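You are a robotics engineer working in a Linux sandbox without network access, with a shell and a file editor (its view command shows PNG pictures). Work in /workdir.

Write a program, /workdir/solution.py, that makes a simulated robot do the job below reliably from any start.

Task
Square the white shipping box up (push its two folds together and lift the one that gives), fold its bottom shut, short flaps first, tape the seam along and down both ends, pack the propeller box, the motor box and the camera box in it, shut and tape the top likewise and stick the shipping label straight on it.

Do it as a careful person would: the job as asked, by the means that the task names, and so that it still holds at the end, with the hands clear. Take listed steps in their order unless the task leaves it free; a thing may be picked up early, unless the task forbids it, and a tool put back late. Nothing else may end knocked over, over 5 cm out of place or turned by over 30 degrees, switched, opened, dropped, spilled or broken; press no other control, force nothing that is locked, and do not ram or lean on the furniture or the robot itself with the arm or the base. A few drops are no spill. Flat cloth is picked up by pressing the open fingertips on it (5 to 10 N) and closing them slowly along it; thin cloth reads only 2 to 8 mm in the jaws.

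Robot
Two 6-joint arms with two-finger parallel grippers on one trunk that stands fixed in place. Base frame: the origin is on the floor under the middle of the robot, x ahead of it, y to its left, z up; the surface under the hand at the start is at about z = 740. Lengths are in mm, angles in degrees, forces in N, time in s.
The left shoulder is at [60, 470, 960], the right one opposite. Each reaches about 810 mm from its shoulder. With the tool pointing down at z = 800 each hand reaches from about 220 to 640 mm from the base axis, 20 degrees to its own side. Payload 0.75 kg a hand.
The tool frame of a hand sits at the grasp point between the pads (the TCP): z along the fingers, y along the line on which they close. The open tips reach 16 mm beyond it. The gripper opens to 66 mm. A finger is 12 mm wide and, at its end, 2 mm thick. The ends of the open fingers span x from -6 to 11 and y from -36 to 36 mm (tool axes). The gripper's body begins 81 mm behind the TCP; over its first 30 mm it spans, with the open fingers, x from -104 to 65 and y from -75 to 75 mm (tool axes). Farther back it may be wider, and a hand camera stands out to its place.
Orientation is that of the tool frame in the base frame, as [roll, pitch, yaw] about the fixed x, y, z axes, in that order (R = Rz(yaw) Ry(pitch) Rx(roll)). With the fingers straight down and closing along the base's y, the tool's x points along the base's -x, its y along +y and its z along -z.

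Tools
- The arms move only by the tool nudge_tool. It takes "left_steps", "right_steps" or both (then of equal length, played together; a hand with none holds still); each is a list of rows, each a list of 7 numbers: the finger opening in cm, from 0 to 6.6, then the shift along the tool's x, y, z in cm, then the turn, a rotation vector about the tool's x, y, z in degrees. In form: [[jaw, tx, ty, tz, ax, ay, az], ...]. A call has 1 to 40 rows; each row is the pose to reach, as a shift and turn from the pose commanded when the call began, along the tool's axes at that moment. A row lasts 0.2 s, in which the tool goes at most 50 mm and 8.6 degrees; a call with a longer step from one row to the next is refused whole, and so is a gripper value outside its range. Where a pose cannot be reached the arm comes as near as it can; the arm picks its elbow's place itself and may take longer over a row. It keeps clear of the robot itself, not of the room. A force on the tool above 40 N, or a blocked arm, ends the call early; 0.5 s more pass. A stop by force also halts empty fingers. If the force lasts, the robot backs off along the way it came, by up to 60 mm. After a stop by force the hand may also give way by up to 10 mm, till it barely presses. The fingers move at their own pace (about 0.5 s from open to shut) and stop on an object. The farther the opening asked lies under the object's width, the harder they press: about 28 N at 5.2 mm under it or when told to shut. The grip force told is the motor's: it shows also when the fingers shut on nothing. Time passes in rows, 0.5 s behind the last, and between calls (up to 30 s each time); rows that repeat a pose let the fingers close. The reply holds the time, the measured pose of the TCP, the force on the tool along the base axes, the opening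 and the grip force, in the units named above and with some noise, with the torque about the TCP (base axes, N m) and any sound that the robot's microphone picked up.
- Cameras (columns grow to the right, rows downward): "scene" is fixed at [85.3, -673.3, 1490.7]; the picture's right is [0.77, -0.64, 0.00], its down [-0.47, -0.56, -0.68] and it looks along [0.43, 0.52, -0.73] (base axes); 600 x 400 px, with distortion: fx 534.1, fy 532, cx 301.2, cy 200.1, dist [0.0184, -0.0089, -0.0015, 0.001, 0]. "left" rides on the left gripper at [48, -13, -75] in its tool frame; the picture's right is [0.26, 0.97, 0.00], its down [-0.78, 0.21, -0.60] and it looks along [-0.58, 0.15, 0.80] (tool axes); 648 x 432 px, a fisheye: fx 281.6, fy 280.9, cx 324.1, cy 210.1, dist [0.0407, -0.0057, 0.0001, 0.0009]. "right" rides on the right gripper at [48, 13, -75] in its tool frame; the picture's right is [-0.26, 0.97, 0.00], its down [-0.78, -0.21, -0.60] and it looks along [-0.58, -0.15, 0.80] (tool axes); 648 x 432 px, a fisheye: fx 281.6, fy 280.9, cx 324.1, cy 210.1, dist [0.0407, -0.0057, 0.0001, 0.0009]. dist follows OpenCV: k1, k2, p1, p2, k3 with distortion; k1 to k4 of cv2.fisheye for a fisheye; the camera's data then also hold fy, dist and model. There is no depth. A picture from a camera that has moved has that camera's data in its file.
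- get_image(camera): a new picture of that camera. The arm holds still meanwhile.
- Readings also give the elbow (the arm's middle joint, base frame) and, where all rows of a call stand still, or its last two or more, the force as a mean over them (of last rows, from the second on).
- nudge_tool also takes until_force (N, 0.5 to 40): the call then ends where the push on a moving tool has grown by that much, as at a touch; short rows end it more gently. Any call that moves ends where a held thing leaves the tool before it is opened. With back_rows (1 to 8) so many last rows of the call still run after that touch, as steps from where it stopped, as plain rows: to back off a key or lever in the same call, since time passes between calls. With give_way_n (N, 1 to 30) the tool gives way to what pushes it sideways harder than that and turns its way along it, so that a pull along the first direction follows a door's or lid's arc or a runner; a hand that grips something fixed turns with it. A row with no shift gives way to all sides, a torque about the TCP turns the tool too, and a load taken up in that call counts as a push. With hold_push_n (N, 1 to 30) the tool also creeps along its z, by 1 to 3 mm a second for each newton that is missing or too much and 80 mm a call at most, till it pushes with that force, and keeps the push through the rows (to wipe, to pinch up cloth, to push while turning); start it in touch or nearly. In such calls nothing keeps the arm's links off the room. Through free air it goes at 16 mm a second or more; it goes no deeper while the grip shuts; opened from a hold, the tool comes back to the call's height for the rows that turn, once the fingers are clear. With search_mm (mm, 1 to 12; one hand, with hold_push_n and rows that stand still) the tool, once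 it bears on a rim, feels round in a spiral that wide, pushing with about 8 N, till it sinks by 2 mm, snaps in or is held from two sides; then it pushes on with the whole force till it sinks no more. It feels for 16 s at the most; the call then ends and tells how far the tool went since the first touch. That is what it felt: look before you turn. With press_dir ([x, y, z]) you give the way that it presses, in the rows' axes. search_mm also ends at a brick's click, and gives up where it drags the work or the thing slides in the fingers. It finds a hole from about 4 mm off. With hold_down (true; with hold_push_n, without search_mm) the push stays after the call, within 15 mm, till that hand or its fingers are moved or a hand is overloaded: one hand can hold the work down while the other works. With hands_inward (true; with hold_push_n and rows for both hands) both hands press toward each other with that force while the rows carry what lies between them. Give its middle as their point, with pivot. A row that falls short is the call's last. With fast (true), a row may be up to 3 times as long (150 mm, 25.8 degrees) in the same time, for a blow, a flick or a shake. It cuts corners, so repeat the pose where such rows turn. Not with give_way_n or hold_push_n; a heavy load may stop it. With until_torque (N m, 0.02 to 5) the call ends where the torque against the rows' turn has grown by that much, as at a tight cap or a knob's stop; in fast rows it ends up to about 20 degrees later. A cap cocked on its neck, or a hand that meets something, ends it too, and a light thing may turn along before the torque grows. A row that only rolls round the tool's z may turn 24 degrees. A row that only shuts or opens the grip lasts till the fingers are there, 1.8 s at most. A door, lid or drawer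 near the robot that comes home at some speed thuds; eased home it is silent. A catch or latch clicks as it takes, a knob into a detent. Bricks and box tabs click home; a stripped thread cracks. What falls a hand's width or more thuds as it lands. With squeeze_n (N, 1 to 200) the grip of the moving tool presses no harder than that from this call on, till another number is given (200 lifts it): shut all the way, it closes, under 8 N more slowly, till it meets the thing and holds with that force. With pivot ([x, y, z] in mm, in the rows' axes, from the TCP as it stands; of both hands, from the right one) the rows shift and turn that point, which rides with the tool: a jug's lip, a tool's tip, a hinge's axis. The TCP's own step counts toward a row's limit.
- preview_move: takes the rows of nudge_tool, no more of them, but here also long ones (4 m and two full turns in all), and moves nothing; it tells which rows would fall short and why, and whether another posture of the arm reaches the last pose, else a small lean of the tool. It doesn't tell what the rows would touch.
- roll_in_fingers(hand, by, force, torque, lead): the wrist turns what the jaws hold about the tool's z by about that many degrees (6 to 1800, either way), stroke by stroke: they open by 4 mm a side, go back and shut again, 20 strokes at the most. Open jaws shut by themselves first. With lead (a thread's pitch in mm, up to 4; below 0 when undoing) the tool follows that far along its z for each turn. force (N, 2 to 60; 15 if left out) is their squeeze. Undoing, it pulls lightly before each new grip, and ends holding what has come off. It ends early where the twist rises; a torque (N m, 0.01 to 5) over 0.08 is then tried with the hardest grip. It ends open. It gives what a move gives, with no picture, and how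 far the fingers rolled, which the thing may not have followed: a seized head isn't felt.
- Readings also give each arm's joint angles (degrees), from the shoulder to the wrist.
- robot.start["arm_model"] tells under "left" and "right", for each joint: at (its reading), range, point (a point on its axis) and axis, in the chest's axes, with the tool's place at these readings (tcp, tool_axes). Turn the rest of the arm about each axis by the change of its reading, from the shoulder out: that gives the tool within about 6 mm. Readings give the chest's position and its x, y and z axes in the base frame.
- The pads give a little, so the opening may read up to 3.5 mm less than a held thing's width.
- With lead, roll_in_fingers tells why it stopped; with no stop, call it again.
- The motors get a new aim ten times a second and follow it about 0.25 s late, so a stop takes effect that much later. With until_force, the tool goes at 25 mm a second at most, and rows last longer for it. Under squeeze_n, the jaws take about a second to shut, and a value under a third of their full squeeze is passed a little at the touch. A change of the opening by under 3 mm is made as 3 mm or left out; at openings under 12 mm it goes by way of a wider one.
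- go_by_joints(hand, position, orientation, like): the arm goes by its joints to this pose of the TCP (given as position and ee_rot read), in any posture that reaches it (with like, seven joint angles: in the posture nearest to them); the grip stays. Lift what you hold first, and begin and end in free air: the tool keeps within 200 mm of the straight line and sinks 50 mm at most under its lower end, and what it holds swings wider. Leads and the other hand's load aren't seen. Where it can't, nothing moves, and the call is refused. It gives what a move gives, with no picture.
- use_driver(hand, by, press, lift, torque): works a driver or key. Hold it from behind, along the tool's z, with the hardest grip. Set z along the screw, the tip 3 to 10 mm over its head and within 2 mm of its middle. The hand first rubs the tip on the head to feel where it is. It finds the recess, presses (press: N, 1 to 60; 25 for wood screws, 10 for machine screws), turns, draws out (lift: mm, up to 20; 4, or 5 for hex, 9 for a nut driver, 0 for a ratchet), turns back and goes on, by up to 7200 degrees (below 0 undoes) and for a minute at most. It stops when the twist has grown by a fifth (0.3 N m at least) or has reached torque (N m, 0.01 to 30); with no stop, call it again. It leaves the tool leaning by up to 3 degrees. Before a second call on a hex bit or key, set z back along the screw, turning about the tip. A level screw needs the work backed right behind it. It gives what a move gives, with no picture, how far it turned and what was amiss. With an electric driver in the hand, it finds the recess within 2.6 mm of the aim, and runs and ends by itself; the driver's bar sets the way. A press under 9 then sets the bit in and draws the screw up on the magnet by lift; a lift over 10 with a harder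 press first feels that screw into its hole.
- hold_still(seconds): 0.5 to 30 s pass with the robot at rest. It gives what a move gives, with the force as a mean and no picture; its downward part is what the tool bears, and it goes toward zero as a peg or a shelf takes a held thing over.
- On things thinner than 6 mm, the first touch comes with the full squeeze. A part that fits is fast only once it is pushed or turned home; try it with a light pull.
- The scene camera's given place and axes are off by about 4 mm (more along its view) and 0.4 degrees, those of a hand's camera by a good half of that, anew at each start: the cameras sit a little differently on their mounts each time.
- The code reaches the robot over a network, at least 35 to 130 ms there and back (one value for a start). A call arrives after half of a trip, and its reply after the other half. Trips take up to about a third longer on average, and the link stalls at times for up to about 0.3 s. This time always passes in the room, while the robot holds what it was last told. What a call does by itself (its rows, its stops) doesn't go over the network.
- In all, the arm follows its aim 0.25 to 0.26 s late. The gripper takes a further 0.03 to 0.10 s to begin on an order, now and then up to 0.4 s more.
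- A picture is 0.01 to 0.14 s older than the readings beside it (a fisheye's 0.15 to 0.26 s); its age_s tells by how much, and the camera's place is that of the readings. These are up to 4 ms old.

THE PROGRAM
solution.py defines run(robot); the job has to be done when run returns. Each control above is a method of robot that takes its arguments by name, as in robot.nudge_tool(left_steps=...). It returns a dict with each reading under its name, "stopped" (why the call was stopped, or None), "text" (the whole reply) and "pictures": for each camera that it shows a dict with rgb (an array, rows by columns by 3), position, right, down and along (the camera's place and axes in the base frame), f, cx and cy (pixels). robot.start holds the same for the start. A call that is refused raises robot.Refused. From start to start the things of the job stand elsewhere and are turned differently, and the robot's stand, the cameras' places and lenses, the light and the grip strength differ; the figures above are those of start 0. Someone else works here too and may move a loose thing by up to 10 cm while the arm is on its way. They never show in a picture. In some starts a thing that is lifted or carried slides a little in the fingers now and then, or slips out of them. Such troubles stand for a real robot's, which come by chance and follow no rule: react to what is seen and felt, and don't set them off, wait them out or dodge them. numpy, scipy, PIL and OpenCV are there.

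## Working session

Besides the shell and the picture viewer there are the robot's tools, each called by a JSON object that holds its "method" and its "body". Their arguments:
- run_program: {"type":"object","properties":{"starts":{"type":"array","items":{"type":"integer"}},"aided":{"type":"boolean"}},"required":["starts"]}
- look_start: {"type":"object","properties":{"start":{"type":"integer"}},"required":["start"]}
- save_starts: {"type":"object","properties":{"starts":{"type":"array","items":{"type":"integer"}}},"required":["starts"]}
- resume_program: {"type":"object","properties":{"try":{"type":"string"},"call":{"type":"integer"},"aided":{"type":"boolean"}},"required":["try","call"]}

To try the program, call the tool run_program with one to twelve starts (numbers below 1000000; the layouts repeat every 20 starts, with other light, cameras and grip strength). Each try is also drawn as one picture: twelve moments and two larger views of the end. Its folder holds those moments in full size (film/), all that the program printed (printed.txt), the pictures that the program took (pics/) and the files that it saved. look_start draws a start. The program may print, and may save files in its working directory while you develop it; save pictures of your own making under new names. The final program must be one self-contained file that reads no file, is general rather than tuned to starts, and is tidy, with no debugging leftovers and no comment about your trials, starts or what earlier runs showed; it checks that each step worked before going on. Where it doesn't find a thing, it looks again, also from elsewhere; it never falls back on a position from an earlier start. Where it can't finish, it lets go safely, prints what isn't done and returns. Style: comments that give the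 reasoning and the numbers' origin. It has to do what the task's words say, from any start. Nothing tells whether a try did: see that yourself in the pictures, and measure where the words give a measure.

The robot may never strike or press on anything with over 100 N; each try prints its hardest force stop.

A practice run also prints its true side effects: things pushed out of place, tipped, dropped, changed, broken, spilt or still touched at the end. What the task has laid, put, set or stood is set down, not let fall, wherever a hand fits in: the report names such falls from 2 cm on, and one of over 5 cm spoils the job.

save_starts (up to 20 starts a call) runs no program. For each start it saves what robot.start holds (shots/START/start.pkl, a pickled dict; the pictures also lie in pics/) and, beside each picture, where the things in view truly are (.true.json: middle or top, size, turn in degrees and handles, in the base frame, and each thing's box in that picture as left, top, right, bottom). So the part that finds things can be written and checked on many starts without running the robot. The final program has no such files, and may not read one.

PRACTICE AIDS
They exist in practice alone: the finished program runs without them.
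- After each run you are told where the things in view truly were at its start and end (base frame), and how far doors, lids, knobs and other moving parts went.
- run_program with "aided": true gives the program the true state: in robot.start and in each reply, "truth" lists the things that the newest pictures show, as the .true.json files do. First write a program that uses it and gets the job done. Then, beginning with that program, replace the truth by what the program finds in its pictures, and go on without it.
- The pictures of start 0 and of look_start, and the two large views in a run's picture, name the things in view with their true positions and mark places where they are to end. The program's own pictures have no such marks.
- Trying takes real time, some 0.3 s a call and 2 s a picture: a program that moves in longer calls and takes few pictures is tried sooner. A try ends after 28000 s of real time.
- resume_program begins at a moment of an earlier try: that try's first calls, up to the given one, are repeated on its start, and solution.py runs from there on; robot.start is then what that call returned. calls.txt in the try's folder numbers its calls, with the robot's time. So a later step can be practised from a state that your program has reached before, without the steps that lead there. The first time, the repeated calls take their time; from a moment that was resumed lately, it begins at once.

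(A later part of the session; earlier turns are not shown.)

```bash
cd /workdir; cat src/geo.py src/dev0.py src/dev1.py src/cal_known.py src/gun0.py
```

```text
import time
import cv2
import numpy as np
from scipy.optimize import least_squares
from scipy.spatial.transform import Rotation

X, Y, Z = np.eye(3)
HANDS = ("left", "right")
TABLE = 740.0


def vec(*v):
    return np.array(v, float)


def unit(v):
    v = np.asarray(v, float)
    return v / np.linalg.norm(v)


def rot(axis, deg):
    return cv2.Rodrigues(unit(axis) * np.radians(deg))[0]


def rotv(v):
    """Rotation matrix of a rotation vector in degrees."""
    return cv2.Rodrigues(np.radians(np.asarray(v, float)))[0]


def logr(R):
    return Rotation.from_matrix(R).as_rotvec(degrees=True)


def pose(p=(0, 0, 0), R=None):
    T = np.eye(4)
    T[:3, 3] = p
    if R is not None:
        T[:3, :3] = R
    return T


def inv(T):
    return pose(-T[:3, :3].T @ T[:3, 3], T[:3, :3].T)


def apply(T, pts):
    return np.asarray(pts, float) @ T[:3, :3].T + T[:3, 3]


def axes_zx(z, x):
    z = unit(z)
    x = unit(np.asarray(x, float) - z * np.dot(x, z))
    return np.column_stack([x, np.cross(z, x), z])


def blend(A, B, s):
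    return pose(A[:3, 3] + s * (B[:3, 3] - A[:3, 3]),
                A[:3, :3] @ rotv(s * logr(A[:3, :3].T @ B[:3, :3])))


def gap(A, B):
    """Distance (mm) and angle (degrees) between two poses."""
    return (np.linalg.norm(A[:3, 3] - B[:3, 3]),
            np.linalg.norm(logr(A[:3, :3].T @ B[:3, :3])))


def shifted(T, d):
    return pose(T[:3, 3] + np.asarray(d, float), T[:3, :3])


def wrap(a, period=360.0):
    return (a + period / 2) % period - period / 2


# Link lengths as they follow from robot.start["arm_model"]; the left arm is the right one's mirror.
SHOULDER = {"left": vec(60, 470, 960), "right": vec(60, -470, 960)}
MIRROR = {"left": vec(-1, 1, 1, -1, 1, -1), "right": np.ones(6)}
UPPER, FORE, HAND = vec(59.55, 0, 300), 300.0, 199.7
Q_MIN, Q_MAX = vec(-175, -104, 2, -175, -105, -175), vec(175, 70, 178, 175, 126, 175)


def ry(deg):
    c, s = np.cos(np.radians(deg)), np.sin(np.radians(deg))
    return np.array([[c, 0, s], [0, 1, 0], [-s, 0, c]])


def rz(deg):
    c, s = np.cos(np.radians(deg)), np.sin(np.radians(deg))
    return np.array([[c, -s, 0], [s, c, 0], [0, 0, 1]])


def chain(hand, q):
    """Tool pose, and a point on and the direction of each joint's axis."""
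    R1 = rz(q[0])
    R2 = R1 @ ry(q[1])
    R3 = R2 @ ry(q[2])
    R4 = R3 @ rz(q[3])
    R6 = R4 @ ry(q[4]) @ rz(q[5])
    s = SHOULDER[hand]
    e = s + R2 @ UPPER
    w = e + R3[:, 2] * FORE
    return (pose(w + R6[:, 2] * HAND, R6), np.array([s, s, e, w, w, w]),
            np.array([Z, R1[:, 1], R1[:, 1], R3[:, 2], R4[:, 1], R6[:, 2]]))


def fk(hand, q):
    return chain(hand, q)[0]


def ik(hand, T, near):
    """Elbow-up joint angles for a tool pose, with the wrist posture nearest to `near`."""
    w = T[:3, 3] - T[:3, 2] * HAND - SHOULDER[hand]
    q1 = np.degrees(np.arctan2(w[1], w[0]))
    d, a = np.linalg.norm(w), np.linalg.norm(UPPER)
    bend = np.arccos(np.clip((d * d - a * a - FORE ** 2) / (2 * a * FORE), -1, 1))
    lean = np.arctan2(np.hypot(w[0], w[1]), w[2]) - np.arctan2(FORE * np.sin(bend), a + FORE * np.cos(bend))
    off = np.arctan2(UPPER[0], UPPER[2])
    q2, q3 = np.degrees(lean - off), np.degrees(bend + off)
    W = (rz(q1) @ ry(q2 + q3)).T @ T[:3, :3]
    best = None
    for sign in (1, -1):
        q4 = np.degrees(np.arctan2(sign * W[1, 2], sign * W[0, 2]))
        q5 = sign * np.degrees(np.arccos(np.clip(W[2, 2], -1, 1)))
        V = (rz(q4) @ ry(q5)).T @ W
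        q = vec(q1, q2, q3, q4, q5, np.degrees(np.arctan2(V[1, 0], V[0, 0])))
        q[[3, 5]] = near[[3, 5]] + wrap(q[[3, 5]] - near[[3, 5]])
        if best is None or np.abs(q - near).sum() < np.abs(best - near).sum():
            best = q
    return best


def project(cam, pose_cam, pts):
    """Pixels of base-frame points; NaN for those that the lens does not show."""
    p = apply(inv(pose_cam), np.atleast_2d(pts))
    k = cam["dist"]
    if cam["model"] == "fisheye":
        r = np.maximum(np.hypot(p[:, 0], p[:, 1]), 1e-9)
        t = np.arctan2(r, p[:, 2])
        t2 = t * t
        s = t * (1 + t2 * (k[0] + t2 * (k[1] + t2 * (k[2] + t2 * k[3])))) / r
        x, y = p[:, 0] * s, p[:, 1] * s
    else:
        z = np.maximum(p[:, 2], 1.0)
        a, b = np.clip(p[:, 0] / z, -1.5, 1.5), np.clip(p[:, 1] / z, -1.5, 1.5)
        r2 = a * a + b * b
        s = 1 + r2 * (k[0] + r2 * (k[1] + r2 * k[4]))
        x = a * s + 2 * k[2] * a * b + k[3] * (r2 + 2 * a * a)
        y = b * s + k[2] * (r2 + 2 * b * b) + 2 * k[3] * a * b
    return np.column_stack([cam["f"] * x + cam["cx"], cam["fy"] * y + cam["cy"]])


def rays(cam, pose_cam, px):
    px = np.asarray(px, float).reshape(-1, 1, 2)
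    K = np.array([[cam["f"], 0, cam["cx"]], [0, cam["fy"], cam["cy"]], [0, 0, 1]])
    undistort = cv2.fisheye.undistortPoints if cam["model"] == "fisheye" else cv2.undistortPoints
    n = undistort(px, K, np.asarray(cam["dist"], float)).reshape(-1, 2)
    d = np.column_stack([n, np.ones(len(n))])
    return d / np.linalg.norm(d, axis=1, keepdims=True) @ pose_cam[:3, :3].T


def told_pose(cam):
    R = np.column_stack([cam["right"], cam["down"], cam["along"]])
    u, _, vt = np.linalg.svd(R)
    return pose(cam["position"], u @ vt)


import pickle
class Bot:
    def __init__(s, robot):
        s.r = robot; s.log = []; s.q = {}; s.T = {}; s.last = None
        s.read(robot.start)
        s.cmd = {h: s.T[h].copy() for h in HANDS}
        s.jaw = {h: (6.6 if robot.start[h+'_finger_gap']>60 else 0.0 if robot.start[h+'_grip_force']>3 else robot.start[h+'_finger_gap']/10) for h in HANDS}
        s.n = 0
    def read(s, r):
        s.last = r
        for h in HANDS:
            s.T[h] = pose(r[h+'_position'], Rotation.from_euler('xyz', r[h+'_ee_rot'], degrees=True).as_matrix())
            s.q[h] = ik(h, s.T[h], np.delete(r[h+'_joint angles'], 2) * MIRROR[h])
    def rows(s, paths, jaws, step, turn, hold):
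        prev = dict(s.cmd); out = {h: [] for h in paths}
        for k in range(len(next(iter(paths.values())))):
            n = 1
            for h in paths:
                d, a = gap(prev[h], paths[h][k]); n = max(n, int(np.ceil(max(d/step, a/turn)-1e-6)))
            for h in paths:
                out[h] += [blend(prev[h], paths[h][k], (i+1)/n) for i in range(n)]; prev[h] = paths[h][k]
        for h in out: out[h] += [out[h][-1]]*hold
        return out
    def go(s, left=None, right=None, jaw=None, step=35, turn=7.5, hold=1, **kw):
        paths = {h: (p if isinstance(p, list) else [p]) for h, p in zip(HANDS, (left, right)) if p is not None}
        for h, j in (jaw or {}).items(): s.jaw[h] = j
        P = s.rows(paths, None, step, turn, hold)
        N = len(next(iter(P.values())))
        for i in range(0, N, 40):
            args = {}
            for h in P:
                args[h+'_steps'] = []
                for T in P[h][i:i+40]:
                    D = inv(s.cmd[h]) @ T
                    args[h+'_steps'].append([float(s.jaw[h]), *map(float, D[:3, 3]/10), *map(float, logr(D[:3, :3]))])
            q0 = dict(s.q)
            r = s.r.nudge_tool(**args, **kw); s.n += 1
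            s.read(r)
            for h in P: s.cmd[h] = P[h][i:i+40][-1] if not r['stopped'] else s.T[h].copy()
            s.log.append(dict(kind='move', n=s.n, cmd=dict(s.cmd), T=dict(s.T), q=dict(s.q), q0=q0, hands=list(P), r={k: v for k, v in r.items() if k != 'pictures'}))
            extra = [l for l in r['text'].split('\n') if not l.startswith(('t:', 'left_', 'right_', 'chest', 'left joints', 'right joints', 'stops so far', 'stopped in')) and 'stops so far' not in l]
            if r['stopped'] or extra: print('call', s.n, 'STOP', (r['stopped'] or '')[:110], extra)
            if r['stopped']: break
        return r
    def look(s, c):
        r = s.r.get_image(camera=c); s.n += 1
        p = r['pictures'][c]
        s.log.append(dict(kind='pic', n=s.n, cam=c, pic={k: v for k, v in p.items() if k != 'rgb'}, truth=r.get('truth'), T=dict(s.T), q=dict(s.q)))
        s.truth = {x['name'].replace('white shipping ', ''): x for x in r.get('truth') or []}
        return p
    def save(s):
        pickle.dump(s.log, open('log.pkl', 'wb'))
    def say(s, h):
        r = s.last
        print(s.n, 't', r['t'], h, 'p', r[h+'_position'], 'cmd', s.cmd[h][:3, 3].round(1), 'F', r.get(h+'_mean force', r[h+'_force']), 'M', r[h+'_moment'], 'gap', r[h+'_finger_gap'], r[h+'_grip_force'])

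MOUNT = {'left': pose([48, -13, -75], axes_zx([-0.58, 0.15, 0.80], [0.26, 0.97, 0])),
         'right': pose([48, 13, -75], axes_zx([-0.58, -0.15, 0.80], [-0.26, 0.97, 0]))}
def down(p, yaw=0, tilt=0):
    return pose(p, rz(yaw) @ ry(180 - tilt))
def aim(h, eye, target, dn):
    z = unit(np.array(target, float) - eye); x = np.cross(dn, z)
    return pose(eye, axes_zx(z, x)) @ inv(MOUNT[h])
def path_ok(h, A, B, q, margin=5):
    n = int(max(np.array(gap(A, B)) / [30, 7])) + 1
    for i in range(n):
        T = blend(A, B, (i+1)/n); q2 = ik(h, T, q)
        if gap(fk(h, q2), T)[0] > 1 or (q2 < Q_MIN+margin).any() or (q2 > Q_MAX-margin).any() or np.abs(q2-q).max() > 25: return False
        q = q2
    return True
_out = open('out.txt', 'w')
_print = print
def print(*a):
    _print(*a, file=_out, flush=True)
class Dev(Bot):
    """Poses given to move() are true ones."""
    def __init__(s, robot, cal):
        super().__init__(robot); s.cal = {h: np.array(cal[h]) for h in HANDS}
        s.bias = {h: np.zeros(6) for h in HANDS}
        s.goal = {h: s.true(h) for h in HANDS}
    def base(s, h):
        v = s.cal[h]; S = pose(SHOULDER[h]); return S @ pose(v[6:9], rotv(v[9:12])) @ inv(S)
    def true(s, h): return s.base(h) @ fk(h, s.q[h] + s.cal[h][:6])
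    def qof(s, h, T, near=None):
        near = s.q[h] if near is None else near
        return ik(h, inv(s.base(h)) @ T, near + s.cal[h][:6]) - s.cal[h][:6]
    def move(s, left=None, right=None, step=35, turn=7, keep=False, **kw):
        paths = {h: (p if isinstance(p, list) else [p]) for h, p in zip(HANDS, (left, right)) if p is not None}
        keepcmd = s.cmd; s.cmd = s.goal; P = s.rows(paths, None, step, turn, 0); s.cmd = keepcmd
        C = {}; warn = None
        for h in P:
            q = s.q[h]; C[h] = []
            if not keep: s.bias[h] = np.zeros(6)
            for T in P[h]:
                q2 = s.qof(h, T, q)
                if (q2 < Q_MIN).any() or (q2 > Q_MAX).any() or np.abs(q2-q).max() > 30 or gap(s.base(h) @ fk(h, q2+s.cal[h][:6]), T)[0] > 1: warn = warn or ('WARN', s.n, h, q.round(), q2.round(), T[:3, 3].round())
                q = q2; C[h].append(fk(h, q + s.bias[h]))
            s.goal[h] = P[h][-1]
        if warn: print(*warn)
        r = s.go(step=49, turn=8.5, **C, **kw)
        if r['stopped']:
            for h in P: s.goal[h] = s.true(h); s.bias[h] = np.zeros(6)
        return r
    def settle(s, *hands, tol=1.2, n=5):
        for i in range(n):
            bad = [h for h in hands if gap(s.true(h), s.goal[h])[0] > tol or gap(s.true(h), s.goal[h])[1] > 0.7]
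            if not bad: break
            for h in bad: s.bias[h] = s.bias[h] + 0.8 * (s.qof(h, s.goal[h]) - s.q[h])
            s.move(**{h: s.goal[h] for h in bad}, keep=True, hold=0)
    def grip(s, h, j, **kw):
        return s.go(**{h: s.cmd[h]}, jaw={h: j}, hold=2, **kw)
    def joints(s, h, T, near):
        q = s.qof(h, T, np.array(near, float)); C = fk(h, q)
        r = s.r.go_by_joints(hand=h, position=C[:3, 3].tolist(), orientation=Rotation.from_matrix(C[:3, :3]).as_euler('xyz', degrees=True).tolist(), like=np.insert(q*MIRROR[h], 2, 0).tolist())
        s.n += 1; s.read(r); s.cmd[h] = C; s.goal[h] = T; s.bias[h] = np.zeros(6)
        print('joints', h, q.round(), s.q[h].round(), r['stopped'])
    def jmove(s, h, T, near, step=30, turn=6, **kw):
        q1 = s.qof(h, T, np.array(near, float)); q0 = s.q[h]
        n = int(np.abs(q1-q0).max()/3)+1
        while True:
            C = [fk(h, q0+(q1-q0)*k/n) for k in range(n+1)]
            if max(max(np.array(gap(a, c))/[step, turn]) for a, c in zip(C, C[1:])) < 1: break
            n += 2
        r = s.go(**{h: C[1:]}, step=49, turn=8.5, **kw); s.goal[h] = T; s.bias[h] = np.zeros(6)
        if np.abs(q1-s.q[h]).max()>4: print('jmove', s.n, h, q1.round(), s.q[h].round(), r['stopped'])
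    def look(s, c):
        p = super().look(c); T = told_pose(p)
        if c != 'scene':
            v = s.cal[c]; T = s.true(c) @ pose(v[12:15], rotv(v[15:18])) @ inv(s.T[c]) @ T
        s.log[-1]['camT'] = T; s.log[-1]['true'] = {h: s.true(h) for h in HANDS}; p['T'] = T
        return p
    def say(s, h, tag=''):
        r = s.last; T = s.true(h)
        print(s.n, tag, 't', r['t'], h, 'p', T[:3, 3].round(1), 'err', (T[:3, 3]-s.goal[h][:3, 3]).round(1), logr(T[:3,:3]@s.goal[h][:3,:3].T).round(1), 'F', r.get(h+'_mean force', r[h+'_force']), 'M', r[h+'_moment'], 'gap', r[h+'_finger_gap'], r[h+'_grip_force'])
    def box(s, tag=''):
        t = s.truth
        b = t.get('box', {})
        print(s.n, tag, 'BOX', b.get('centre'), b.get('yaw'), 'tilt', b.get('tilt'), 'in', t.get('box inside',{}).get('top'), ' '.join(''.join(w[0] for w in k.split()[1:3]).upper()+'=%.0f'%v['now'] for k, v in sorted(t.items()) if 'now' in v))
def tool(p, z, x): return pose(p, axes_zx(z, x))
def tip(p, z, x): return pose(np.asarray(p,float) - 16*unit(z), axes_zx(z, x))
def lean(az, t): return rz(az) @ vec(np.sin(np.radians(t)), 0, -np.cos(np.radians(t)))
def view(h, eye, tgt, dn=-Z, off=-14):
    eye = np.array(eye, float); P = aim(h, eye, tgt, dn)
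    return pose(eye, (P @ MOUNT[h])[:3, :3] @ rot(X, off)) @ inv(MOUNT[h])
def gunpose(p, az, phi):
    """roller centre at p, travel azimuth az, the surface below at angle phi in the gun"""
    t = rz(az) @ X
    return pose(p, np.column_stack([-Z, -t, np.cross(Z, t)]) @ rz(-phi))

def gun(b, tag):
    b.look('scene'); g = b.truth.get('blue tape gun')
    if g: print(b.n, tag, g['centre'], g['yaw'], g['tilt'], 'in tool', apply(inv(b.true('right')), g['centre']).round(1), apply(inv(b.true('right')), g['handles'][0]).round(1))
    for k, v in b.truth.items():
        if 'tape' in k and 'gun' not in k: print(v)
def hand_balls(g=66):
    B = [(0, y, -89, 25) for y in range(-60, 61, 30)] + [(-13, 0, -122, 35), (55, 13, -82, 18), (55, -13, -82, 18), (-95, -25, -118, 32), (-95, 25, -118, 32), (-5, 0, -165, 38), (0, 0, -205, 38)]
    for s in (1, -1): B += [(3, s*(g/2+2), 11, 5), (2, s*(g/2+6), -2, 10), (1, s*(g/2+11), -22, 17), (0, s*(g/2+15), -45, 25)]
    return np.array(B, float)
def balls(h, q, g=66, extra=None):
    T, P, A = chain(h, q); B = hand_balls(g)
    if extra is not None: B = np.vstack([B, extra])
    t = np.linspace(0, 1, 7)[:, None]
    arm = np.vstack([P[1]+t*(P[2]-P[1]), P[2]+t*(P[3]-P[2])])
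    return np.vstack([np.column_stack([apply(T, B[:, :3]), B[:, 3]]), np.column_stack([arm, np.full(len(arm), 32)])]), len(B)
def tipx(p, z, x, xo=3.5, yo=0):
    R = axes_zx(z, x); return pose(np.asarray(p, float) - R @ [xo, yo, 16], R)
def pickplace(b, h, x, to, yaw2):
    yaw = wrap(x['yaw'], 180 if x['name'] != 'motor box' else 90)
    if yaw < -80 and h == 'left': yaw += 180
    P = down(np.array(x['centre'])+[0,0,4], yaw); Q = down([*to, P[2,3]], yaw2)
    b.move(**{h: [shifted(P,[0,0,130]), shifted(P,[0,0,50])]}, jaw={h: 6.6}); b.settle(h); b.move(**{h: P}, step=10, keep=True); b.grip(h, 0); b.say(h)
    b.move(**{h: [shifted(P,[0,0,90]), shifted(Q,[0,0,90]), shifted(Q,[0,0,15])]}, step=25); b.settle(h); b.move(**{h: Q}, step=5, keep=True); b.grip(h, 6.6); b.move(**{h: shifted(Q,[0,0,120])}, keep=True)
def ang(b): 
    t = b.truth; return next((t[k]['now'] for k in ('box left wall', 'box right wall') if k in t), None)
KNOWN={10: {'left': [1.66,-0.51,0.55,-5.38,-1.62,-1.7, -3.3,3.7,-0.3, 0,0,0, 0,0,0, 0,0,0], 'right': [0.15,-0.3,0.6,-0.6,0.73,1.5, 5.2,0.9,0, 0,0,0, 0,0,0, 0,0,0]}}
GR = pose([-176, 34.5, -9], axes_zx(-Z, -X))   # tool in roller frame
def gunrep(b, tag, cam='scene'):
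    b.look(cam); g = b.truth.get('blue tape gun'); I = inv(b.true('right'))
    if g: print(b.n, tag, 'gun', g['centre'], g['yaw'], g['tilt'], 'in tool', apply(I, g['centre']).round(1), apply(I, g['handles'][0]).round(1), {k: v for k, v in g.items() if k not in ('name','centre','yaw','tilt','handles','size','foot_top_z')})
    for k, v in b.truth.items():
        if 'tape' in k and 'gun' not in k: print(v)
```

View /workdir/start0/pics/000_scene.png

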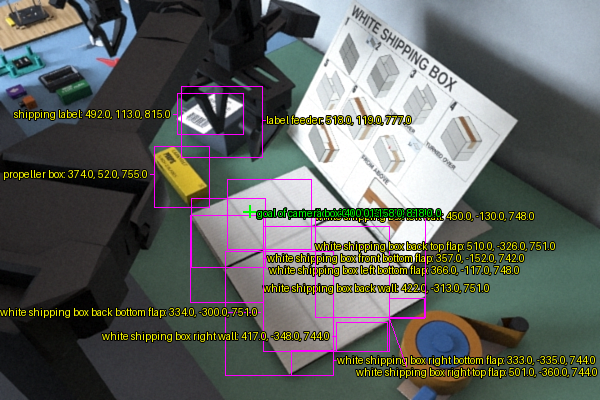

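```bash
cd /workdir; cat tools/fr2.py; cat tools/last.sh tools/pr.sh tools/mont.py; cat src/e7.py; cat src/e8.py; python3 tools/tab.py; ls runs; ls v | head -80
```

```text
import sys,pickle,numpy as np
exec(open('/workdir/src/geo.py').read())
np.set_printoptions(precision=3,suppress=True,linewidth=170)
def tau(h,q):
    T,P,A=chain(h,q)
    com=[(1,(P[1]+P[2])/2,.8),(2,(P[2]+P[3])/2,.7),(5,apply(T,[-12,0,-110]),.9)]
    return np.array([sum(np.cross(c-P[j],[0,0,-9.81*m])@A[j] for k,c,m in com if k>=j)/1000 for j in range(6)])
ALL=[]
for run in sys.argv[1:]:
  log=pickle.load(open(run+'/log.pkl','rb'))
  for h in HANDS:
    D=[]
    for k,e in enumerate(log):
        q=np.delete(e['r'][h+'_joint angles'],2)*MIRROR[h]; qc=ik(h,e['cmd'][h],q)
        Tm=e['T'][h]; F=fk(h,q)
        D.append(np.r_[qc-q,np.sign(q-e['q0'][h]),tau(h,q),e['q'][h]-q,Tm[:3,3]-F[:3,3],logr(Tm[:3,:3]@F[:3,:3].T),qc-e['q'][h],np.abs(q-e['q0'][h])/(12 if k%3 else 24),e['r'][h+'_force'],e['r'][h+'_moment'],q])
    D=np.array(D); ALL.append(D); print(run[-8:],h,'ik-read',D[:,18:24].mean(0),D[:,18:24].std(0),'fk',D[:,24:30].mean(0),D[:,24:30].std(0))
    out=[]
    for j in range(6):
        A=np.c_[D[:,6+j],D[:,6+j]*np.abs(D[:,12+j]),D[:,12+j]] if j else D[:,6:7]
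        x=np.linalg.lstsq(A,D[:,j],rcond=None)[0]; out.append('%s r%.2f'%(x.round(2),(A@x-D[:,j]).std()))
    print('   ',*out)
D=np.vstack(ALL)
for j in range(6):
    A=np.c_[D[:,6+j],D[:,6+j]*np.abs(D[:,12+j]),D[:,12+j],np.ones(len(D)),D[:,6+j]*D[:,36+j]]
    for y in (D[:,j],D[:,30+j]):
        x=np.linalg.lstsq(A,y,rcond=None)[0]; print(j,x,(A@x-y).std().round(3),end=' | ')
    print()
#!/bin/bash
# last.sh cols scale [python slice]  -> v/a.png of latest run's pictures
R=$(ls -d /workdir/runs/*_start* | tail -1); F=$(python3 -c "
import glob,os
f=sorted([x for x in glob.glob('$R/pics/*.png') if not os.path.basename(x).startswith('000')],key=lambda f:int(os.path.basename(f).split('_')[0]))
print(' '.join(${3:-f}))"); python3 /workdir/tools/mont.py /workdir/v/a.png $1 $2 $F
#!/bin/bash
# latest run's print, compact
R=$(ls -d /workdir/runs/*_start* | tail -1); cut -c1-${1:-230} $R/out.txt
import sys
from PIL import Image, ImageDraw
# usage: mont.py out cols scale file[:x0,y0,x1,y1][@r] ...
out,cols,sc=sys.argv[1],int(sys.argv[2]),float(sys.argv[3])
ims=[]
for a in sys.argv[4:]:
    rot=a.endswith('@r');a=a[:-2] if rot else a
    f,_,c=a.partition(':');im=Image.open(f).convert('RGB')
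    if c: im=im.crop(tuple(map(int,c.split(','))))
    if rot: im=im.rotate(180)
    im=im.resize((int(im.width*sc),int(im.height*sc)),Image.LANCZOS)
    ImageDraw.Draw(im).text((3,3),f.split('/')[-1],fill=(255,255,0));ims.append(im)
w=max(i.width for i in ims);h=max(i.height for i in ims)
W=Image.new('RGB',(w*cols,h*((len(ims)+cols-1)//cols)))
for k,i in enumerate(ims): W.paste(i,((k%cols)*w,(k//cols)*h))
W.save(out)
def run(robot):
    b = Dev(robot, KNOWN[10]); b.jaw = {'left': 6.6, 'right': 0}
    b.move(left=[shifted(b.true('left'), [0,0,30]), shifted(b.true('left'), [0,60,40])])
    G = lambda x, z, phi: gunpose([x,-147,z], 180, phi) @ GR
    for phi, x, dz in ((-30, 420, 751), (0, 400, 751)):
        b.move(right=G(x, 790, phi)); b.settle('right')
        b.move(right=G(x, dz, phi), step=4, keep=True, hold=5); b.say('right')
        b.move(right=G(x-90, dz, phi), step=4, keep=True); b.say('right'); gunrep(b,'go','left')
        b.move(right=G(x-90, 790, phi), step=6, keep=True); gunrep(b,'up','left')
    b.box(); print(b.last['text'])
def run(robot):
    b = Dev(robot, KNOWN[10])
    L = lambda y, z, t: shifted(tipx([383, y, 0], lean(-90, t), Y, -2), [0,0,z+11*np.sin(np.radians(t))])
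    Rr = lambda y, z, t: shifted(tipx([383, y, 0], lean(90, t), -Y, -2), [0,0,z+11*np.sin(np.radians(t))])
    b.move(right=[Rr(-455, 860, 18), Rr(-455, 750, 18)], step=25); b.settle('right'); b.move(right=[Rr(-455, 742, 18), Rr(-373, 742, 18), Rr(-385, 760, 18)], step=8, keep=True)
    b.move(left=[L(18, 860, 25), L(18, 760, 25)])
    for tl, tr_, dz in [(l, r, d) for r, d in ((18,0), (25,0), (32,0), (40,0), (48,0), (32,4)) for l in (14, 20, 26, 34)]:
        b.look('scene'); t = b.truth; yl = t['box inside']['top'][1]+110; yr = yl-370
        a, c = max(yl, 0)+14, min(yr, -370)-14
        b.move(left=[L(a, 755, tl), L(a, 746, tl)], right=[Rr(c, 755, tr_), Rr(c, 746, tr_)], step=10); b.settle('left', 'right', tol=2, n=2)
        b.move(left=L(a, 739, tl), right=Rr(c, 739 if not dz else 740+dz, tr_), step=4, keep=True)
        if dz: b.settle('right')
        b.move(left=L(-12, 739, tl), right=Rr(-370+12, 739+dz, tr_), step=4, keep=True)
        zl = apply(b.true('left'), [9,0,16])[2]; zr = apply(b.true('right'), [9,0,16])[2]; d = apply(b.true('left'), [-2,0,16])[1] - apply(b.true('right'), [-2,0,16])[1]
        b.move(right=Rr(-370+12, 765, tr_), step=4, keep=True); F = b.last['right_force']; zr3 = apply(b.true('right'), [9,0,16])[2]
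        b.look('scene'); print(b.n, tl, tr_, dz, 'z', round(zl,1), round(zr,1), round(zr3,1), 'd', round(d,1), 'F', F, 'ang', ang(b), 'in', b.truth['box inside']['top'], b.truth['box inside']['yaw'])
        b.move(left=[L(-4, 740, tl), L(14, 742, tl)], right=[Rr(-370+4, 742, tr_), Rr(-385, 742, tr_)], step=4, keep=True)
--- 0 [331.6, 124.4, 1038.4] [335.5, -249.7, 1073.4] scene [  85.3 -673.3 1490.7] [ 0.4344  0.5238 -0.7328]
    white shipping box [444.0, -165.0, 742.0] [220.0, 101.0, 4.0] -98.0 0 [740.0, 743.0] 
    propeller box [374.0, 52.0, 755.0] [140.0, 44.0, 30.0] -94.0 0 [740.0, 770.0] 
    white shipping box inside [400.0, -158.0, 818.0] [208.0, 138.0] -98.0 None None 
    motor box [264.0, 161.0, 760.0] [52.0, 52.0, 40.0] 46.0 0 [740.0, 780.0] 
    camera box [236.0, -9.0, 757.0] [70.0, 48.0, 34.0] -100.0 0 [740.0, 774.0] 
    shipping label [492.0, 113.0, 815.0] [76.0, 114.0, 0.0] -78.0 0 [814.0, 816.0] 
    label feeder [518.0, 119.0, 777.0] [120.0, 118.0, 75.0] -78.0 0 [740.0, 815.0] 
--- 1 [331.2, 125.9, 1042.5] [352.4, -225.7, 1073.9] scene [ 149.4 -714.2 1585.5] [ 0.3074  0.5203 -0.7967]
    white shipping box [346.0, -149.0, 742.0] [220.0, 101.0, 4.0] -60.0 0 [740.0, 743.0] 
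    propeller box [339.0, 127.0, 755.0] [140.0, 44.0, 30.0] -83.0 0 [740.0, 770.0] 
    white shipping box inside [307.0, -171.0, 818.0] [208.0, 138.0] -60.0 None None 
    motor box [257.0, 23.0, 760.0] [52.0, 52.0, 40.0] 11.0 0 [740.0, 780.0] 
    camera box [233.0, 169.0, 757.0] [70.0, 48.0, 34.0] -111.0 0 [740.0, 774.0] 
    shipping label [504.0, 105.0, 815.0] [76.0, 114.0, 0.0] -96.0 0 [814.0, 816.0] 
    label feeder [530.0, 102.0, 777.0] [120.0, 118.0, 75.0] -96.0 0 [740.0, 815.0] 
    blue tape gun [388.0, -489.0, 769.0] [307.0, 125.0, 58.0] 13.0 0 [740.0, 798.0] [[301.0, -527.0, 769.0]]
--- 2 [374.7, 185.5, 1013.1] [404.6, -196.9, 984.3] scene [  -2.1  -22.  1705.1] [ 0.3326 -0.0359 -0.9424]
    white shipping box [327.0, -126.0, 742.0] [220.0, 101.0, 4.0] -94.0 0 [740.0, 743.0] 
    propeller box [381.0, 82.0, 755.0] [140.0, 44.0, 30.0] -83.0 0 [740.0, 770.0] 
    white shipping box inside [283.0, -123.0, 818.0] [208.0, 138.0] -94.0 None None 
    motor box [258.0, 96.0, 760.0] [52.0, 52.0, 40.0] -87.0 0 [740.0, 780.0] 
    camera box [317.0, 213.0, 757.0] [70.0, 48.0, 34.0] -154.0 0 [740.0, 774.0] 
    shipping label [489.0, 138.0, 815.0] [76.0, 114.0, 0.0] -85.0 0 [814.0, 816.0] 
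    leaflet [611.0, -175.0, 873.0] [420.0, 193.0, 265.0] -95.0 0 [740.0, 1005.0] 
    label feeder [515.0, 140.0, 777.0] [120.0, 118.0, 75.0] -85.0 0 [740.0, 815.0] 
--- 3 [325.7, 138.5, 1044.2] [405.0, -197.5, 994.8] scene [ 135.2  692.4 1340.3] [ 0.2703 -0.7474 -0.6069]
    white shipping box [305.0, -140.0, 742.0] [220.0, 101.0, 4.0] -87.0 0 [740.0, 743.0] 
    propeller box [365.0, 80.0, 755.0] [140.0, 44.0, 30.0] -74.0 0 [740.0, 770.0] 
    white shipping box inside [261.0, -143.0, 818.0] [208.0, 138.0] -87.0 None None 
    motor box [236.0, 114.0, 760.0] [52.0, 52.0, 40.0] 98.0 0 [740.0, 780.0] 
    camera box [264.0, 275.0, 757.0] [70.0, 48.0, 34.0] 118.0 0 [740.0, 774.0] 
    shipping label [487.0, 36.0, 815.0] [76.0, 114.0, 0.0] -115.0 0 [814.0, 816.0] 
    label feeder [511.0, 25.0, 777.0] [120.0, 118.0, 75.0] -115.0 0 [740.0, 815.0] 
    leaflet [723.0, -142.0, 873.0] [420.0, 193.0, 265.0] -87.0 0 [740.0, 1005.0] 
--- 4 [352.3, 36.4, 989.1] [403.3, -333.4, 995.9] scene [  141.1 -1079.3  1642.9] [ 0.2631  0.6883 -0.676 ]
    white shipping box [436.0, -221.0, 742.0] [220.0, 101.0, 4.0] -79.0 0 [740.0, 743.0] 
    propeller box [444.0, -9.0, 755.0] [140.0, 44.0, 30.0] -91.0 0 [740.0, 770.0] 
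    white shipping box inside [392.0, -229.0, 818.0] [208.0, 138.0] -79.0 None None 
    motor box [323.0, -36.0, 760.0] [52.0, 52.0, 40.0] -28.0 0 [740.0, 780.0] 
    camera box [382.0, 144.0, 757.0] [70.0, 48.0, 34.0] -2.0 0 [740.0, 774.0] 
    shipping label [527.0, 34.0, 815.0] [76.0, 114.0, 0.0] -80.0 0 [814.0, 816.0] 
    label feeder [553.0, 38.0, 777.0] [120.0, 118.0, 75.0] -80.0 0 [740.0, 815.0] 
--- 5 [338.6, 286.9, 1063.5] [354.4, -18.5, 1026.8] scene [-276.3  516.7 1377.2] [ 0.6491 -0.5325 -0.5432]
    white shipping box [354.0, -49.0, 742.0] [220.0, 101.0, 4.0] -104.0 0 [740.0, 743.0] 
    propeller box [299.0, 381.0, 755.0] [140.0, 44.0, 30.0] 26.0 0 [740.0, 770.0] 
    white shipping box inside [311.0, -38.0, 818.0] [208.0, 138.0] -104.0 None None 
    motor box [392.0, 268.0, 760.0] [52.0, 52.0, 40.0] -111.0 0 [740.0, 780.0] 
    camera box [293.0, 171.0, 757.0] [70.0, 48.0, 34.0] -177.0 0 [740.0, 774.0] 
    shipping label [509.0, 235.0, 815.0] [76.0, 114.0, 0.0] -55.0 0 [814.0, 816.0] 
    label feeder [530.0, 250.0, 777.0] [120.0, 118.0, 75.0] -55.0 0 [740.0, 815.0] 
    leaflet [640.0, -97.0, 873.0] [420.0, 193.0, 265.0] -77.0 0 [740.0, 1005.0] 
--- 6 [343.9, 85.7, 1005.0] [439.3, -328.8, 1046.6] scene [ -81.1  332.4 1473.6] [ 0.4349 -0.5572 -0.7074]
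    white shipping box [333.0, -180.0, 742.0] [220.0, 101.0, 4.0] -90.0 0 [740.0, 743.0] 
    propeller box [343.0, 55.0, 755.0] [140.0, 44.0, 30.0] -88.0 0 [740.0, 770.0] 
    white shipping box inside [288.0, -180.0, 818.0] [208.0, 138.0] -90.0 None None 
    motor box [505.0, -34.0, 760.0] [52.0, 52.0, 40.0] -49.0 0 [740.0, 780.0] 
    camera box [242.0, 68.0, 757.0] [70.0, 48.0, 34.0] -156.0 0 [740.0, 774.0] 
    shipping label [465.0, 85.0, 815.0] [76.0, 114.0, 0.0] -90.0 0 [814.0, 816.0] 
    label feeder [491.0, 85.0, 777.0] [120.0, 118.0, 75.0] -90.0 0 [740.0, 815.0] 
    blue tape gun [369.0, -566.0, 769.0] [307.0, 125.0, 58.0] 10.0 0 [740.0, 798.0] [[280.0, -599.0, 769.0]]
    leaflet [724.0, -245.0, 873.0] [420.0, 193.0, 265.0] -90.0 0 [740.0, 1005.0] 
--- 7 [326.3, 137.5, 1002.9] [263.3, -121.3, 1073.9] scene [ 332.6  664.4 1339.5] [ 0.1289 -0.7959 -0.5916]
    white shipping box [454.0, -161.0, 742.0] [220.0, 101.0, 4.0] -95.0 0 [740.0, 743.0] 
    propeller box [427.0, 211.0, 755.0] [140.0, 44.0, 30.0] 77.0 0 [740.0, 770.0] 
    white shipping box inside [410.0, -158.0, 818.0] [208.0, 138.0] -95.0 None None 
    motor box [344.0, 76.0, 760.0] [52.0, 52.0, 40.0] 71.0 0 [740.0, 780.0] 
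    camera box [475.0, 31.0, 757.0] [70.0, 48.0, 34.0] 91.0 0 [740.0, 774.0] 
    shipping label [573.0, 65.0, 815.0] [76.0, 114.0, 0.0] -77.0 0 [814.0, 816.0] 
    label feeder [599.0, 71.0, 777.0] [120.0, 118.0, 75.0] -77.0 0 [740.0, 815.0] 
    green clip-in battery [430.0, 447.0, 754.0] [30.0, 70.0, 28.0] -90.0 0 [740.0, 768.0] 
    nose camera [331.0, 480.0, 750.0] [24.0, 33.0, 21.0] -90.0 0 [740.0, 761.0] 
--- 8 [338.7, 100.9, 983.8] [369.9, -195.4, 980.2] scene [-133.5 -861.4 2182. ] [ 0.3772  0.4474 -0.8109]
    propeller box [348.0, 80.0, 755.0] [140.0, 44.0, 30.0] 86.0 0 [740.0, 770.0] 
    motor box [265.0, -60.0, 760.0] [52.0, 52.0, 40.0] -88.0 0 [740.0, 780.0] 
    camera box [428.0, 229.0, 757.0] [70.0, 48.0, 34.0] 127.0 0 [740.0, 774.0] 
    shipping label [558.0, 184.0, 815.0] [76.0, 114.0, 0.0] -55.0 0 [814.0, 816.0] 
    label feeder [580.0, 199.0, 777.0] [120.0, 118.0, 75.0] -55.0 0 [740.0, 815.0] 
    blue tape gun [417.0, -511.0, 769.0] [307.0, 125.0, 58.0] 21.0 0 [740.0, 798.0] [[336.0, -562.0, 769.0]]
    leaflet [772.0, -201.0, 873.0] [420.0, 193.0, 265.0] -94.0 0 [740.0, 1005.0] 
--- 9 [343.4, 85.3, 1011.4] [322.8, -145.1, 1036.6] scene [-106.8  850.3 2098.2] [ 0.292  -0.5674 -0.7699]
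    white shipping box [366.0, -142.0, 742.0] [220.0, 101.0, 4.0] -84.0 0 [740.0, 743.0] 
    propeller box [367.0, 82.0, 755.0] [140.0, 44.0, 30.0] 20.0 0 [740.0, 770.0] 
    white shipping box inside [321.0, -147.0, 818.0] [208.0, 138.0] -84.0 None None 
    motor box [561.0, 10.0, 760.0] [52.0, 52.0, 40.0] -155.0 0 [740.0, 780.0] 
    camera box [345.0, 231.0, 757.0] [70.0, 48.0, 34.0] 178.0 0 [740.0, 774.0] 
    shipping label [559.0, 162.0, 815.0] [76.0, 114.0, 0.0] -102.0 0 [814.0, 816.0] 
    label feeder [584.0, 156.0, 777.0] [120.0, 118.0, 75.0] -102.0 0 [740.0, 815.0] 
--- 10 [280.1, 75.9, 1063.0] [379.1, -263.1, 988.8] scene [-112.8  498.5 1820.9] [ 0.3759 -0.5183 -0.7681]
    white shipping box [383.0, -180.0, 742.0] [220.0, 101.0, 4.0] -90.0 0 [740.0, 743.0] 
    propeller box [393.0, 55.0, 755.0] [140.0, 44.0, 30.0] -88.0 0 [740.0, 770.0] 
    white shipping box inside [338.0, -180.0, 818.0] [208.0, 138.0] -90.0 None None 
    motor box [300.0, 5.0, 760.0] [52.0, 52.0, 40.0] -86.0 0 [740.0, 780.0] 
    camera box [284.0, 125.0, 757.0] [70.0, 48.0, 34.0] -41.0 0 [740.0, 774.0] 
    shipping label [515.0, 85.0, 815.0] [76.0, 114.0, 0.0] -90.0 0 [814.0, 816.0] 
    blue tape gun [419.0, -566.0, 769.0] [307.0, 125.0, 58.0] 10.0 0 [740.0, 798.0] [[330.0, -599.0, 769.0]]
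    label feeder [541.0, 85.0, 777.0] [120.0, 118.0, 75.0] -90.0 0 [740.0, 815.0] 
--- 11 [373.4, 189.4, 1002.8] [343.7, -86.2, 1007.6] scene [  81.3  415.6 1585.6] [ 0.3396 -0.4987 -0.7975]
    white shipping box [384.0, -74.0, 742.0] [220.0, 101.0, 4.0] -92.0 0 [740.0, 743.0] 
    propeller box [470.0, 111.0, 755.0] [140.0, 44.0, 30.0] -1.0 0 [740.0, 770.0] 
    white shipping box inside [340.0, -72.0, 818.0] [208.0, 138.0] -92.0 None None 
    motor box [461.0, 289.0, 760.0] [52.0, 52.0, 40.0] -112.0 0 [740.0, 780.0] 
    camera box [367.0, 239.0, 757.0] [70.0, 48.0, 34.0] 75.0 0 [740.0, 774.0] 
    shipping label [556.0, 244.0, 815.0] [76.0, 114.0, 0.0] -102.0 0 [814.0, 816.0] 
    label feeder [582.0, 239.0, 777.0] [120.0, 118.0, 75.0] -102.0 0 [740.0, 815.0] 
    green clip-in battery [430.0, 547.0, 754.0] [30.0, 70.0, 28.0] -90.0 0 [740.0, 768.0] 
--- 12 [336.8, 110.1, 1042.4] [350.6, -227.9, 1057.0] scene [ 268.  -731.7 1560.9] [ 0.1912  0.5745 -0.7958]
    white shipping box [426.0, -163.0, 742.0] [220.0, 101.0, 4.0] -102.0 0 [740.0, 743.0] 
    propeller box [340.0, 55.0, 755.0] [140.0, 44.0, 30.0] -86.0 0 [740.0, 770.0] 
    white shipping box inside [382.0, -153.0, 818.0] [208.0, 138.0] -102.0 None None 
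    motor box [247.0, -7.0, 760.0] [52.0, 52.0, 40.0] 165.0 0 [740.0, 780.0] 
    camera box [247.0, 118.0, 757.0] [70.0, 48.0, 34.0] -103.0 0 [740.0, 774.0] 
    shipping label [432.0, 171.0, 815.0] [76.0, 114.0, 0.0] -105.0 0 [814.0, 816.0] 
    label feeder [458.0, 164.0, 777.0] [120.0, 118.0, 75.0] -105.0 0 [740.0, 815.0] 
--- 13 [280.9, 72.5, 1052.2] [392.0, -251.2, 994.1] scene [ 292.8 -819.  1415.5] [ 0.1795  0.6925 -0.6988]
    white shipping box [433.0, -180.0, 742.0] [220.0, 101.0, 4.0] -90.0 0 [740.0, 743.0] 
    propeller box [443.0, 55.0, 755.0] [140.0, 44.0, 30.0] -88.0 0 [740.0, 770.0] 
    white shipping box inside [388.0, -180.0, 818.0] [208.0, 138.0] -90.0 None None 
    motor box [368.0, 25.0, 760.0] [52.0, 52.0, 40.0] -44.0 0 [740.0, 780.0] 
    camera box [364.0, 189.0, 757.0] [70.0, 48.0, 34.0] 174.0 0 [740.0, 774.0] 
    shipping label [565.0, 85.0, 815.0] [76.0, 114.0, 0.0] -90.0 0 [814.0, 816.0] 
--- 14 [334.6, 116.2, 1016.5] [392.5, -143.3, 975.2] scene [-355.7  904.2 1946.4] [ 0.4619 -0.5827 -0.6686]
    propeller box [443.0, 187.0, 755.0] [140.0, 44.0, 30.0] -87.0 0 [740.0, 770.0] 
    white shipping box inside [388.0, -123.0, 818.0] [208.0, 138.0] -109.0 None None 
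    motor box [370.0, 142.0, 760.0] [52.0, 52.0, 40.0] -103.0 0 [740.0, 780.0] 
    camera box [352.0, 235.0, 757.0] [70.0, 48.0, 34.0] -54.0 0 [740.0, 774.0] 
    shipping label [584.0, 156.0, 815.0] [76.0, 114.0, 0.0] -101.0 0 [814.0, 816.0] 
    label feeder [609.0, 151.0, 777.0] [120.0, 118.0, 75.0] -101.0 0 [740.0, 815.0] 
    leaflet [759.0, -183.0, 873.0] [420.0, 193.0, 265.0] -91.0 0 [740.0, 1005.0] 
    blue tape gun [481.0, -514.0, 769.0] [307.0, 125.0, 58.0] -4.0 0 [740.0, 798.0] [[387.0, -524.0, 769.0]]
--- 15 [270.1, 106.8, 1073.8] [371.0, -193.4, 1018.6] scene [ 165.6 -611.6 1581.2] [ 0.2758  0.4961 -0.8233]
    white shipping box [363.0, -177.0, 742.0] [220.0, 101.0, 4.0] -84.0 0 [740.0, 743.0] 
    propeller box [348.0, 50.0, 755.0] [140.0, 44.0, 30.0] -148.0 0 [740.0, 770.0] 
    white shipping box inside [318.0, -181.0, 818.0] [208.0, 138.0] -84.0 None None 
    motor box [378.0, 251.0, 760.0] [52.0, 52.0, 40.0] 81.0 0 [740.0, 780.0] 
    camera box [276.0, 218.0, 757.0] [70.0, 48.0, 34.0] 157.0 0 [740.0, 774.0] 
    shipping label [519.0, 150.0, 815.0] [76.0, 114.0, 0.0] -69.0 0 [814.0, 816.0] 
--- 16 [328.0, 134.3, 1061.8] [371.2, -192.8, 1015.0] scene [ 144.9 -865.8 1433.5] [ 0.1972  0.7405 -0.6425]
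    white shipping box [268.0, -135.0, 742.0] [220.0, 101.0, 4.0] -85.0 0 [740.0, 743.0] 
    propeller box [319.0, 203.0, 755.0] [140.0, 44.0, 30.0] 20.0 0 [740.0, 770.0] 
    white shipping box inside [224.0, -139.0, 818.0] [208.0, 138.0] -85.0 None None 
    motor box [366.0, 47.0, 760.0] [52.0, 52.0, 40.0] -63.0 0 [740.0, 780.0] 
    camera box [246.0, 84.0, 757.0] [70.0, 48.0, 34.0] -117.0 0 [740.0, 774.0] 
    shipping label [539.0, 61.0, 815.0] [76.0, 114.0, 0.0] -104.0 0 [814.0, 816.0] 
--- 17 [377.2, 179.9, 973.9] [385.0, -163.2, 972.1] scene [  49.5  586.9 1868.5] [ 0.2732 -0.5025 -0.8202]
    white shipping box [424.0, -123.0, 742.0] [220.0, 101.0, 4.0] -94.0 0 [740.0, 743.0] 
    propeller box [468.0, 99.0, 755.0] [140.0, 44.0, 30.0] -77.0 0 [740.0, 770.0] 
    white shipping box inside [379.0, -120.0, 818.0] [208.0, 138.0] -94.0 None None 
    motor box [343.0, 87.0, 760.0] [52.0, 52.0, 40.0] 97.0 0 [740.0, 780.0] 
    camera box [447.0, 239.0, 757.0] [70.0, 48.0, 34.0] 53.0 0 [740.0, 774.0] 
    shipping label [559.0, 136.0, 815.0] [76.0, 114.0, 0.0] -85.0 0 [814.0, 816.0] 
    label feeder [585.0, 138.0, 777.0] [120.0, 118.0, 75.0] -85.0 0 [740.0, 815.0] 
    green clip-in battery [430.0, 497.0, 754.0] [30.0, 70.0, 28.0] -90.0 0 [740.0, 768.0] 
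--- 18 [351.3, 44.6, 1009.0] [400.2, -291.1, 1032.6] scene [-206.1  831.5 2039.8] [ 0.3237 -0.6037 -0.7286]
    white shipping box [329.0, -228.0, 742.0] [220.0, 101.0, 4.0] -108.0 0 [740.0, 743.0] 
    propeller box [343.0, -44.0, 755.0] [140.0, 44.0, 30.0] 21.0 0 [740.0, 770.0] 
    white shipping box inside [287.0, -214.0, 818.0] [208.0, 138.0] -108.0 None None 
    motor box [221.0, -29.0, 760.0] [52.0, 52.0, 40.0] 99.0 0 [740.0, 780.0] 
    camera box [371.0, 141.0, 757.0] [70.0, 48.0, 34.0] 17.0 0 [740.0, 774.0] 
    shipping label [495.0, 66.0, 815.0] [76.0, 114.0, 0.0] -55.0 0 [814.0, 816.0] 
    label feeder [516.0, 81.0, 777.0] [120.0, 118.0, 75.0] -55.0 0 [740.0, 815.0] 
    leaflet [666.0, -277.0, 873.0] [420.0, 193.0, 265.0] -104.0 0 [740.0, 1005.0] 
--- 19 [346.4, 72.5, 1016.9] [421.8, -296.2, 974.3] scene [-115.7  233.9 1384.7] [ 0.6379 -0.446  -0.6278]
    white shipping box [488.0, -228.0, 742.0] [220.0, 101.0, 4.0] -82.0 0 [740.0, 743.0] 
    propeller box [526.0, 59.0, 755.0] [140.0, 44.0, 30.0] 62.0 0 [740.0, 770.0] 
    white shipping box inside [444.0, -234.0, 818.0] [208.0, 138.0] -82.0 None None 
    motor box [366.0, -2.0, 760.0] [52.0, 52.0, 40.0] -138.0 0 [740.0, 780.0] 
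    camera box [384.0, 172.0, 757.0] [70.0, 48.0, 34.0] 84.0 0 [740.0, 774.0] 
    shipping label [635.0, 107.0, 815.0] [76.0, 114.0, 0.0] -82.0 0 [814.0, 816.0] 
    blue tape gun [529.0, -589.0, 769.0] [307.0, 125.0, 58.0] 28.0 0 [740.0, 798.0] [[455.0, -648.0, 769.0]]
    label feeder [661.0, 111.0, 777.0] [120.0, 118.0, 75.0] -82.0 0 [740.0, 815.0] 
002_start1
003_start0
004_start10
004_start13
005_start10
006_start10
007_start10
008_start10
009_start10
010_start10
011_start10
012_start10
013_start10
014_start10
015_start10
016_start10
017_start10
018_start10
019_start10
020_start10
020_start3
a.png
b.png
scenes0.png
scenes1.png
```

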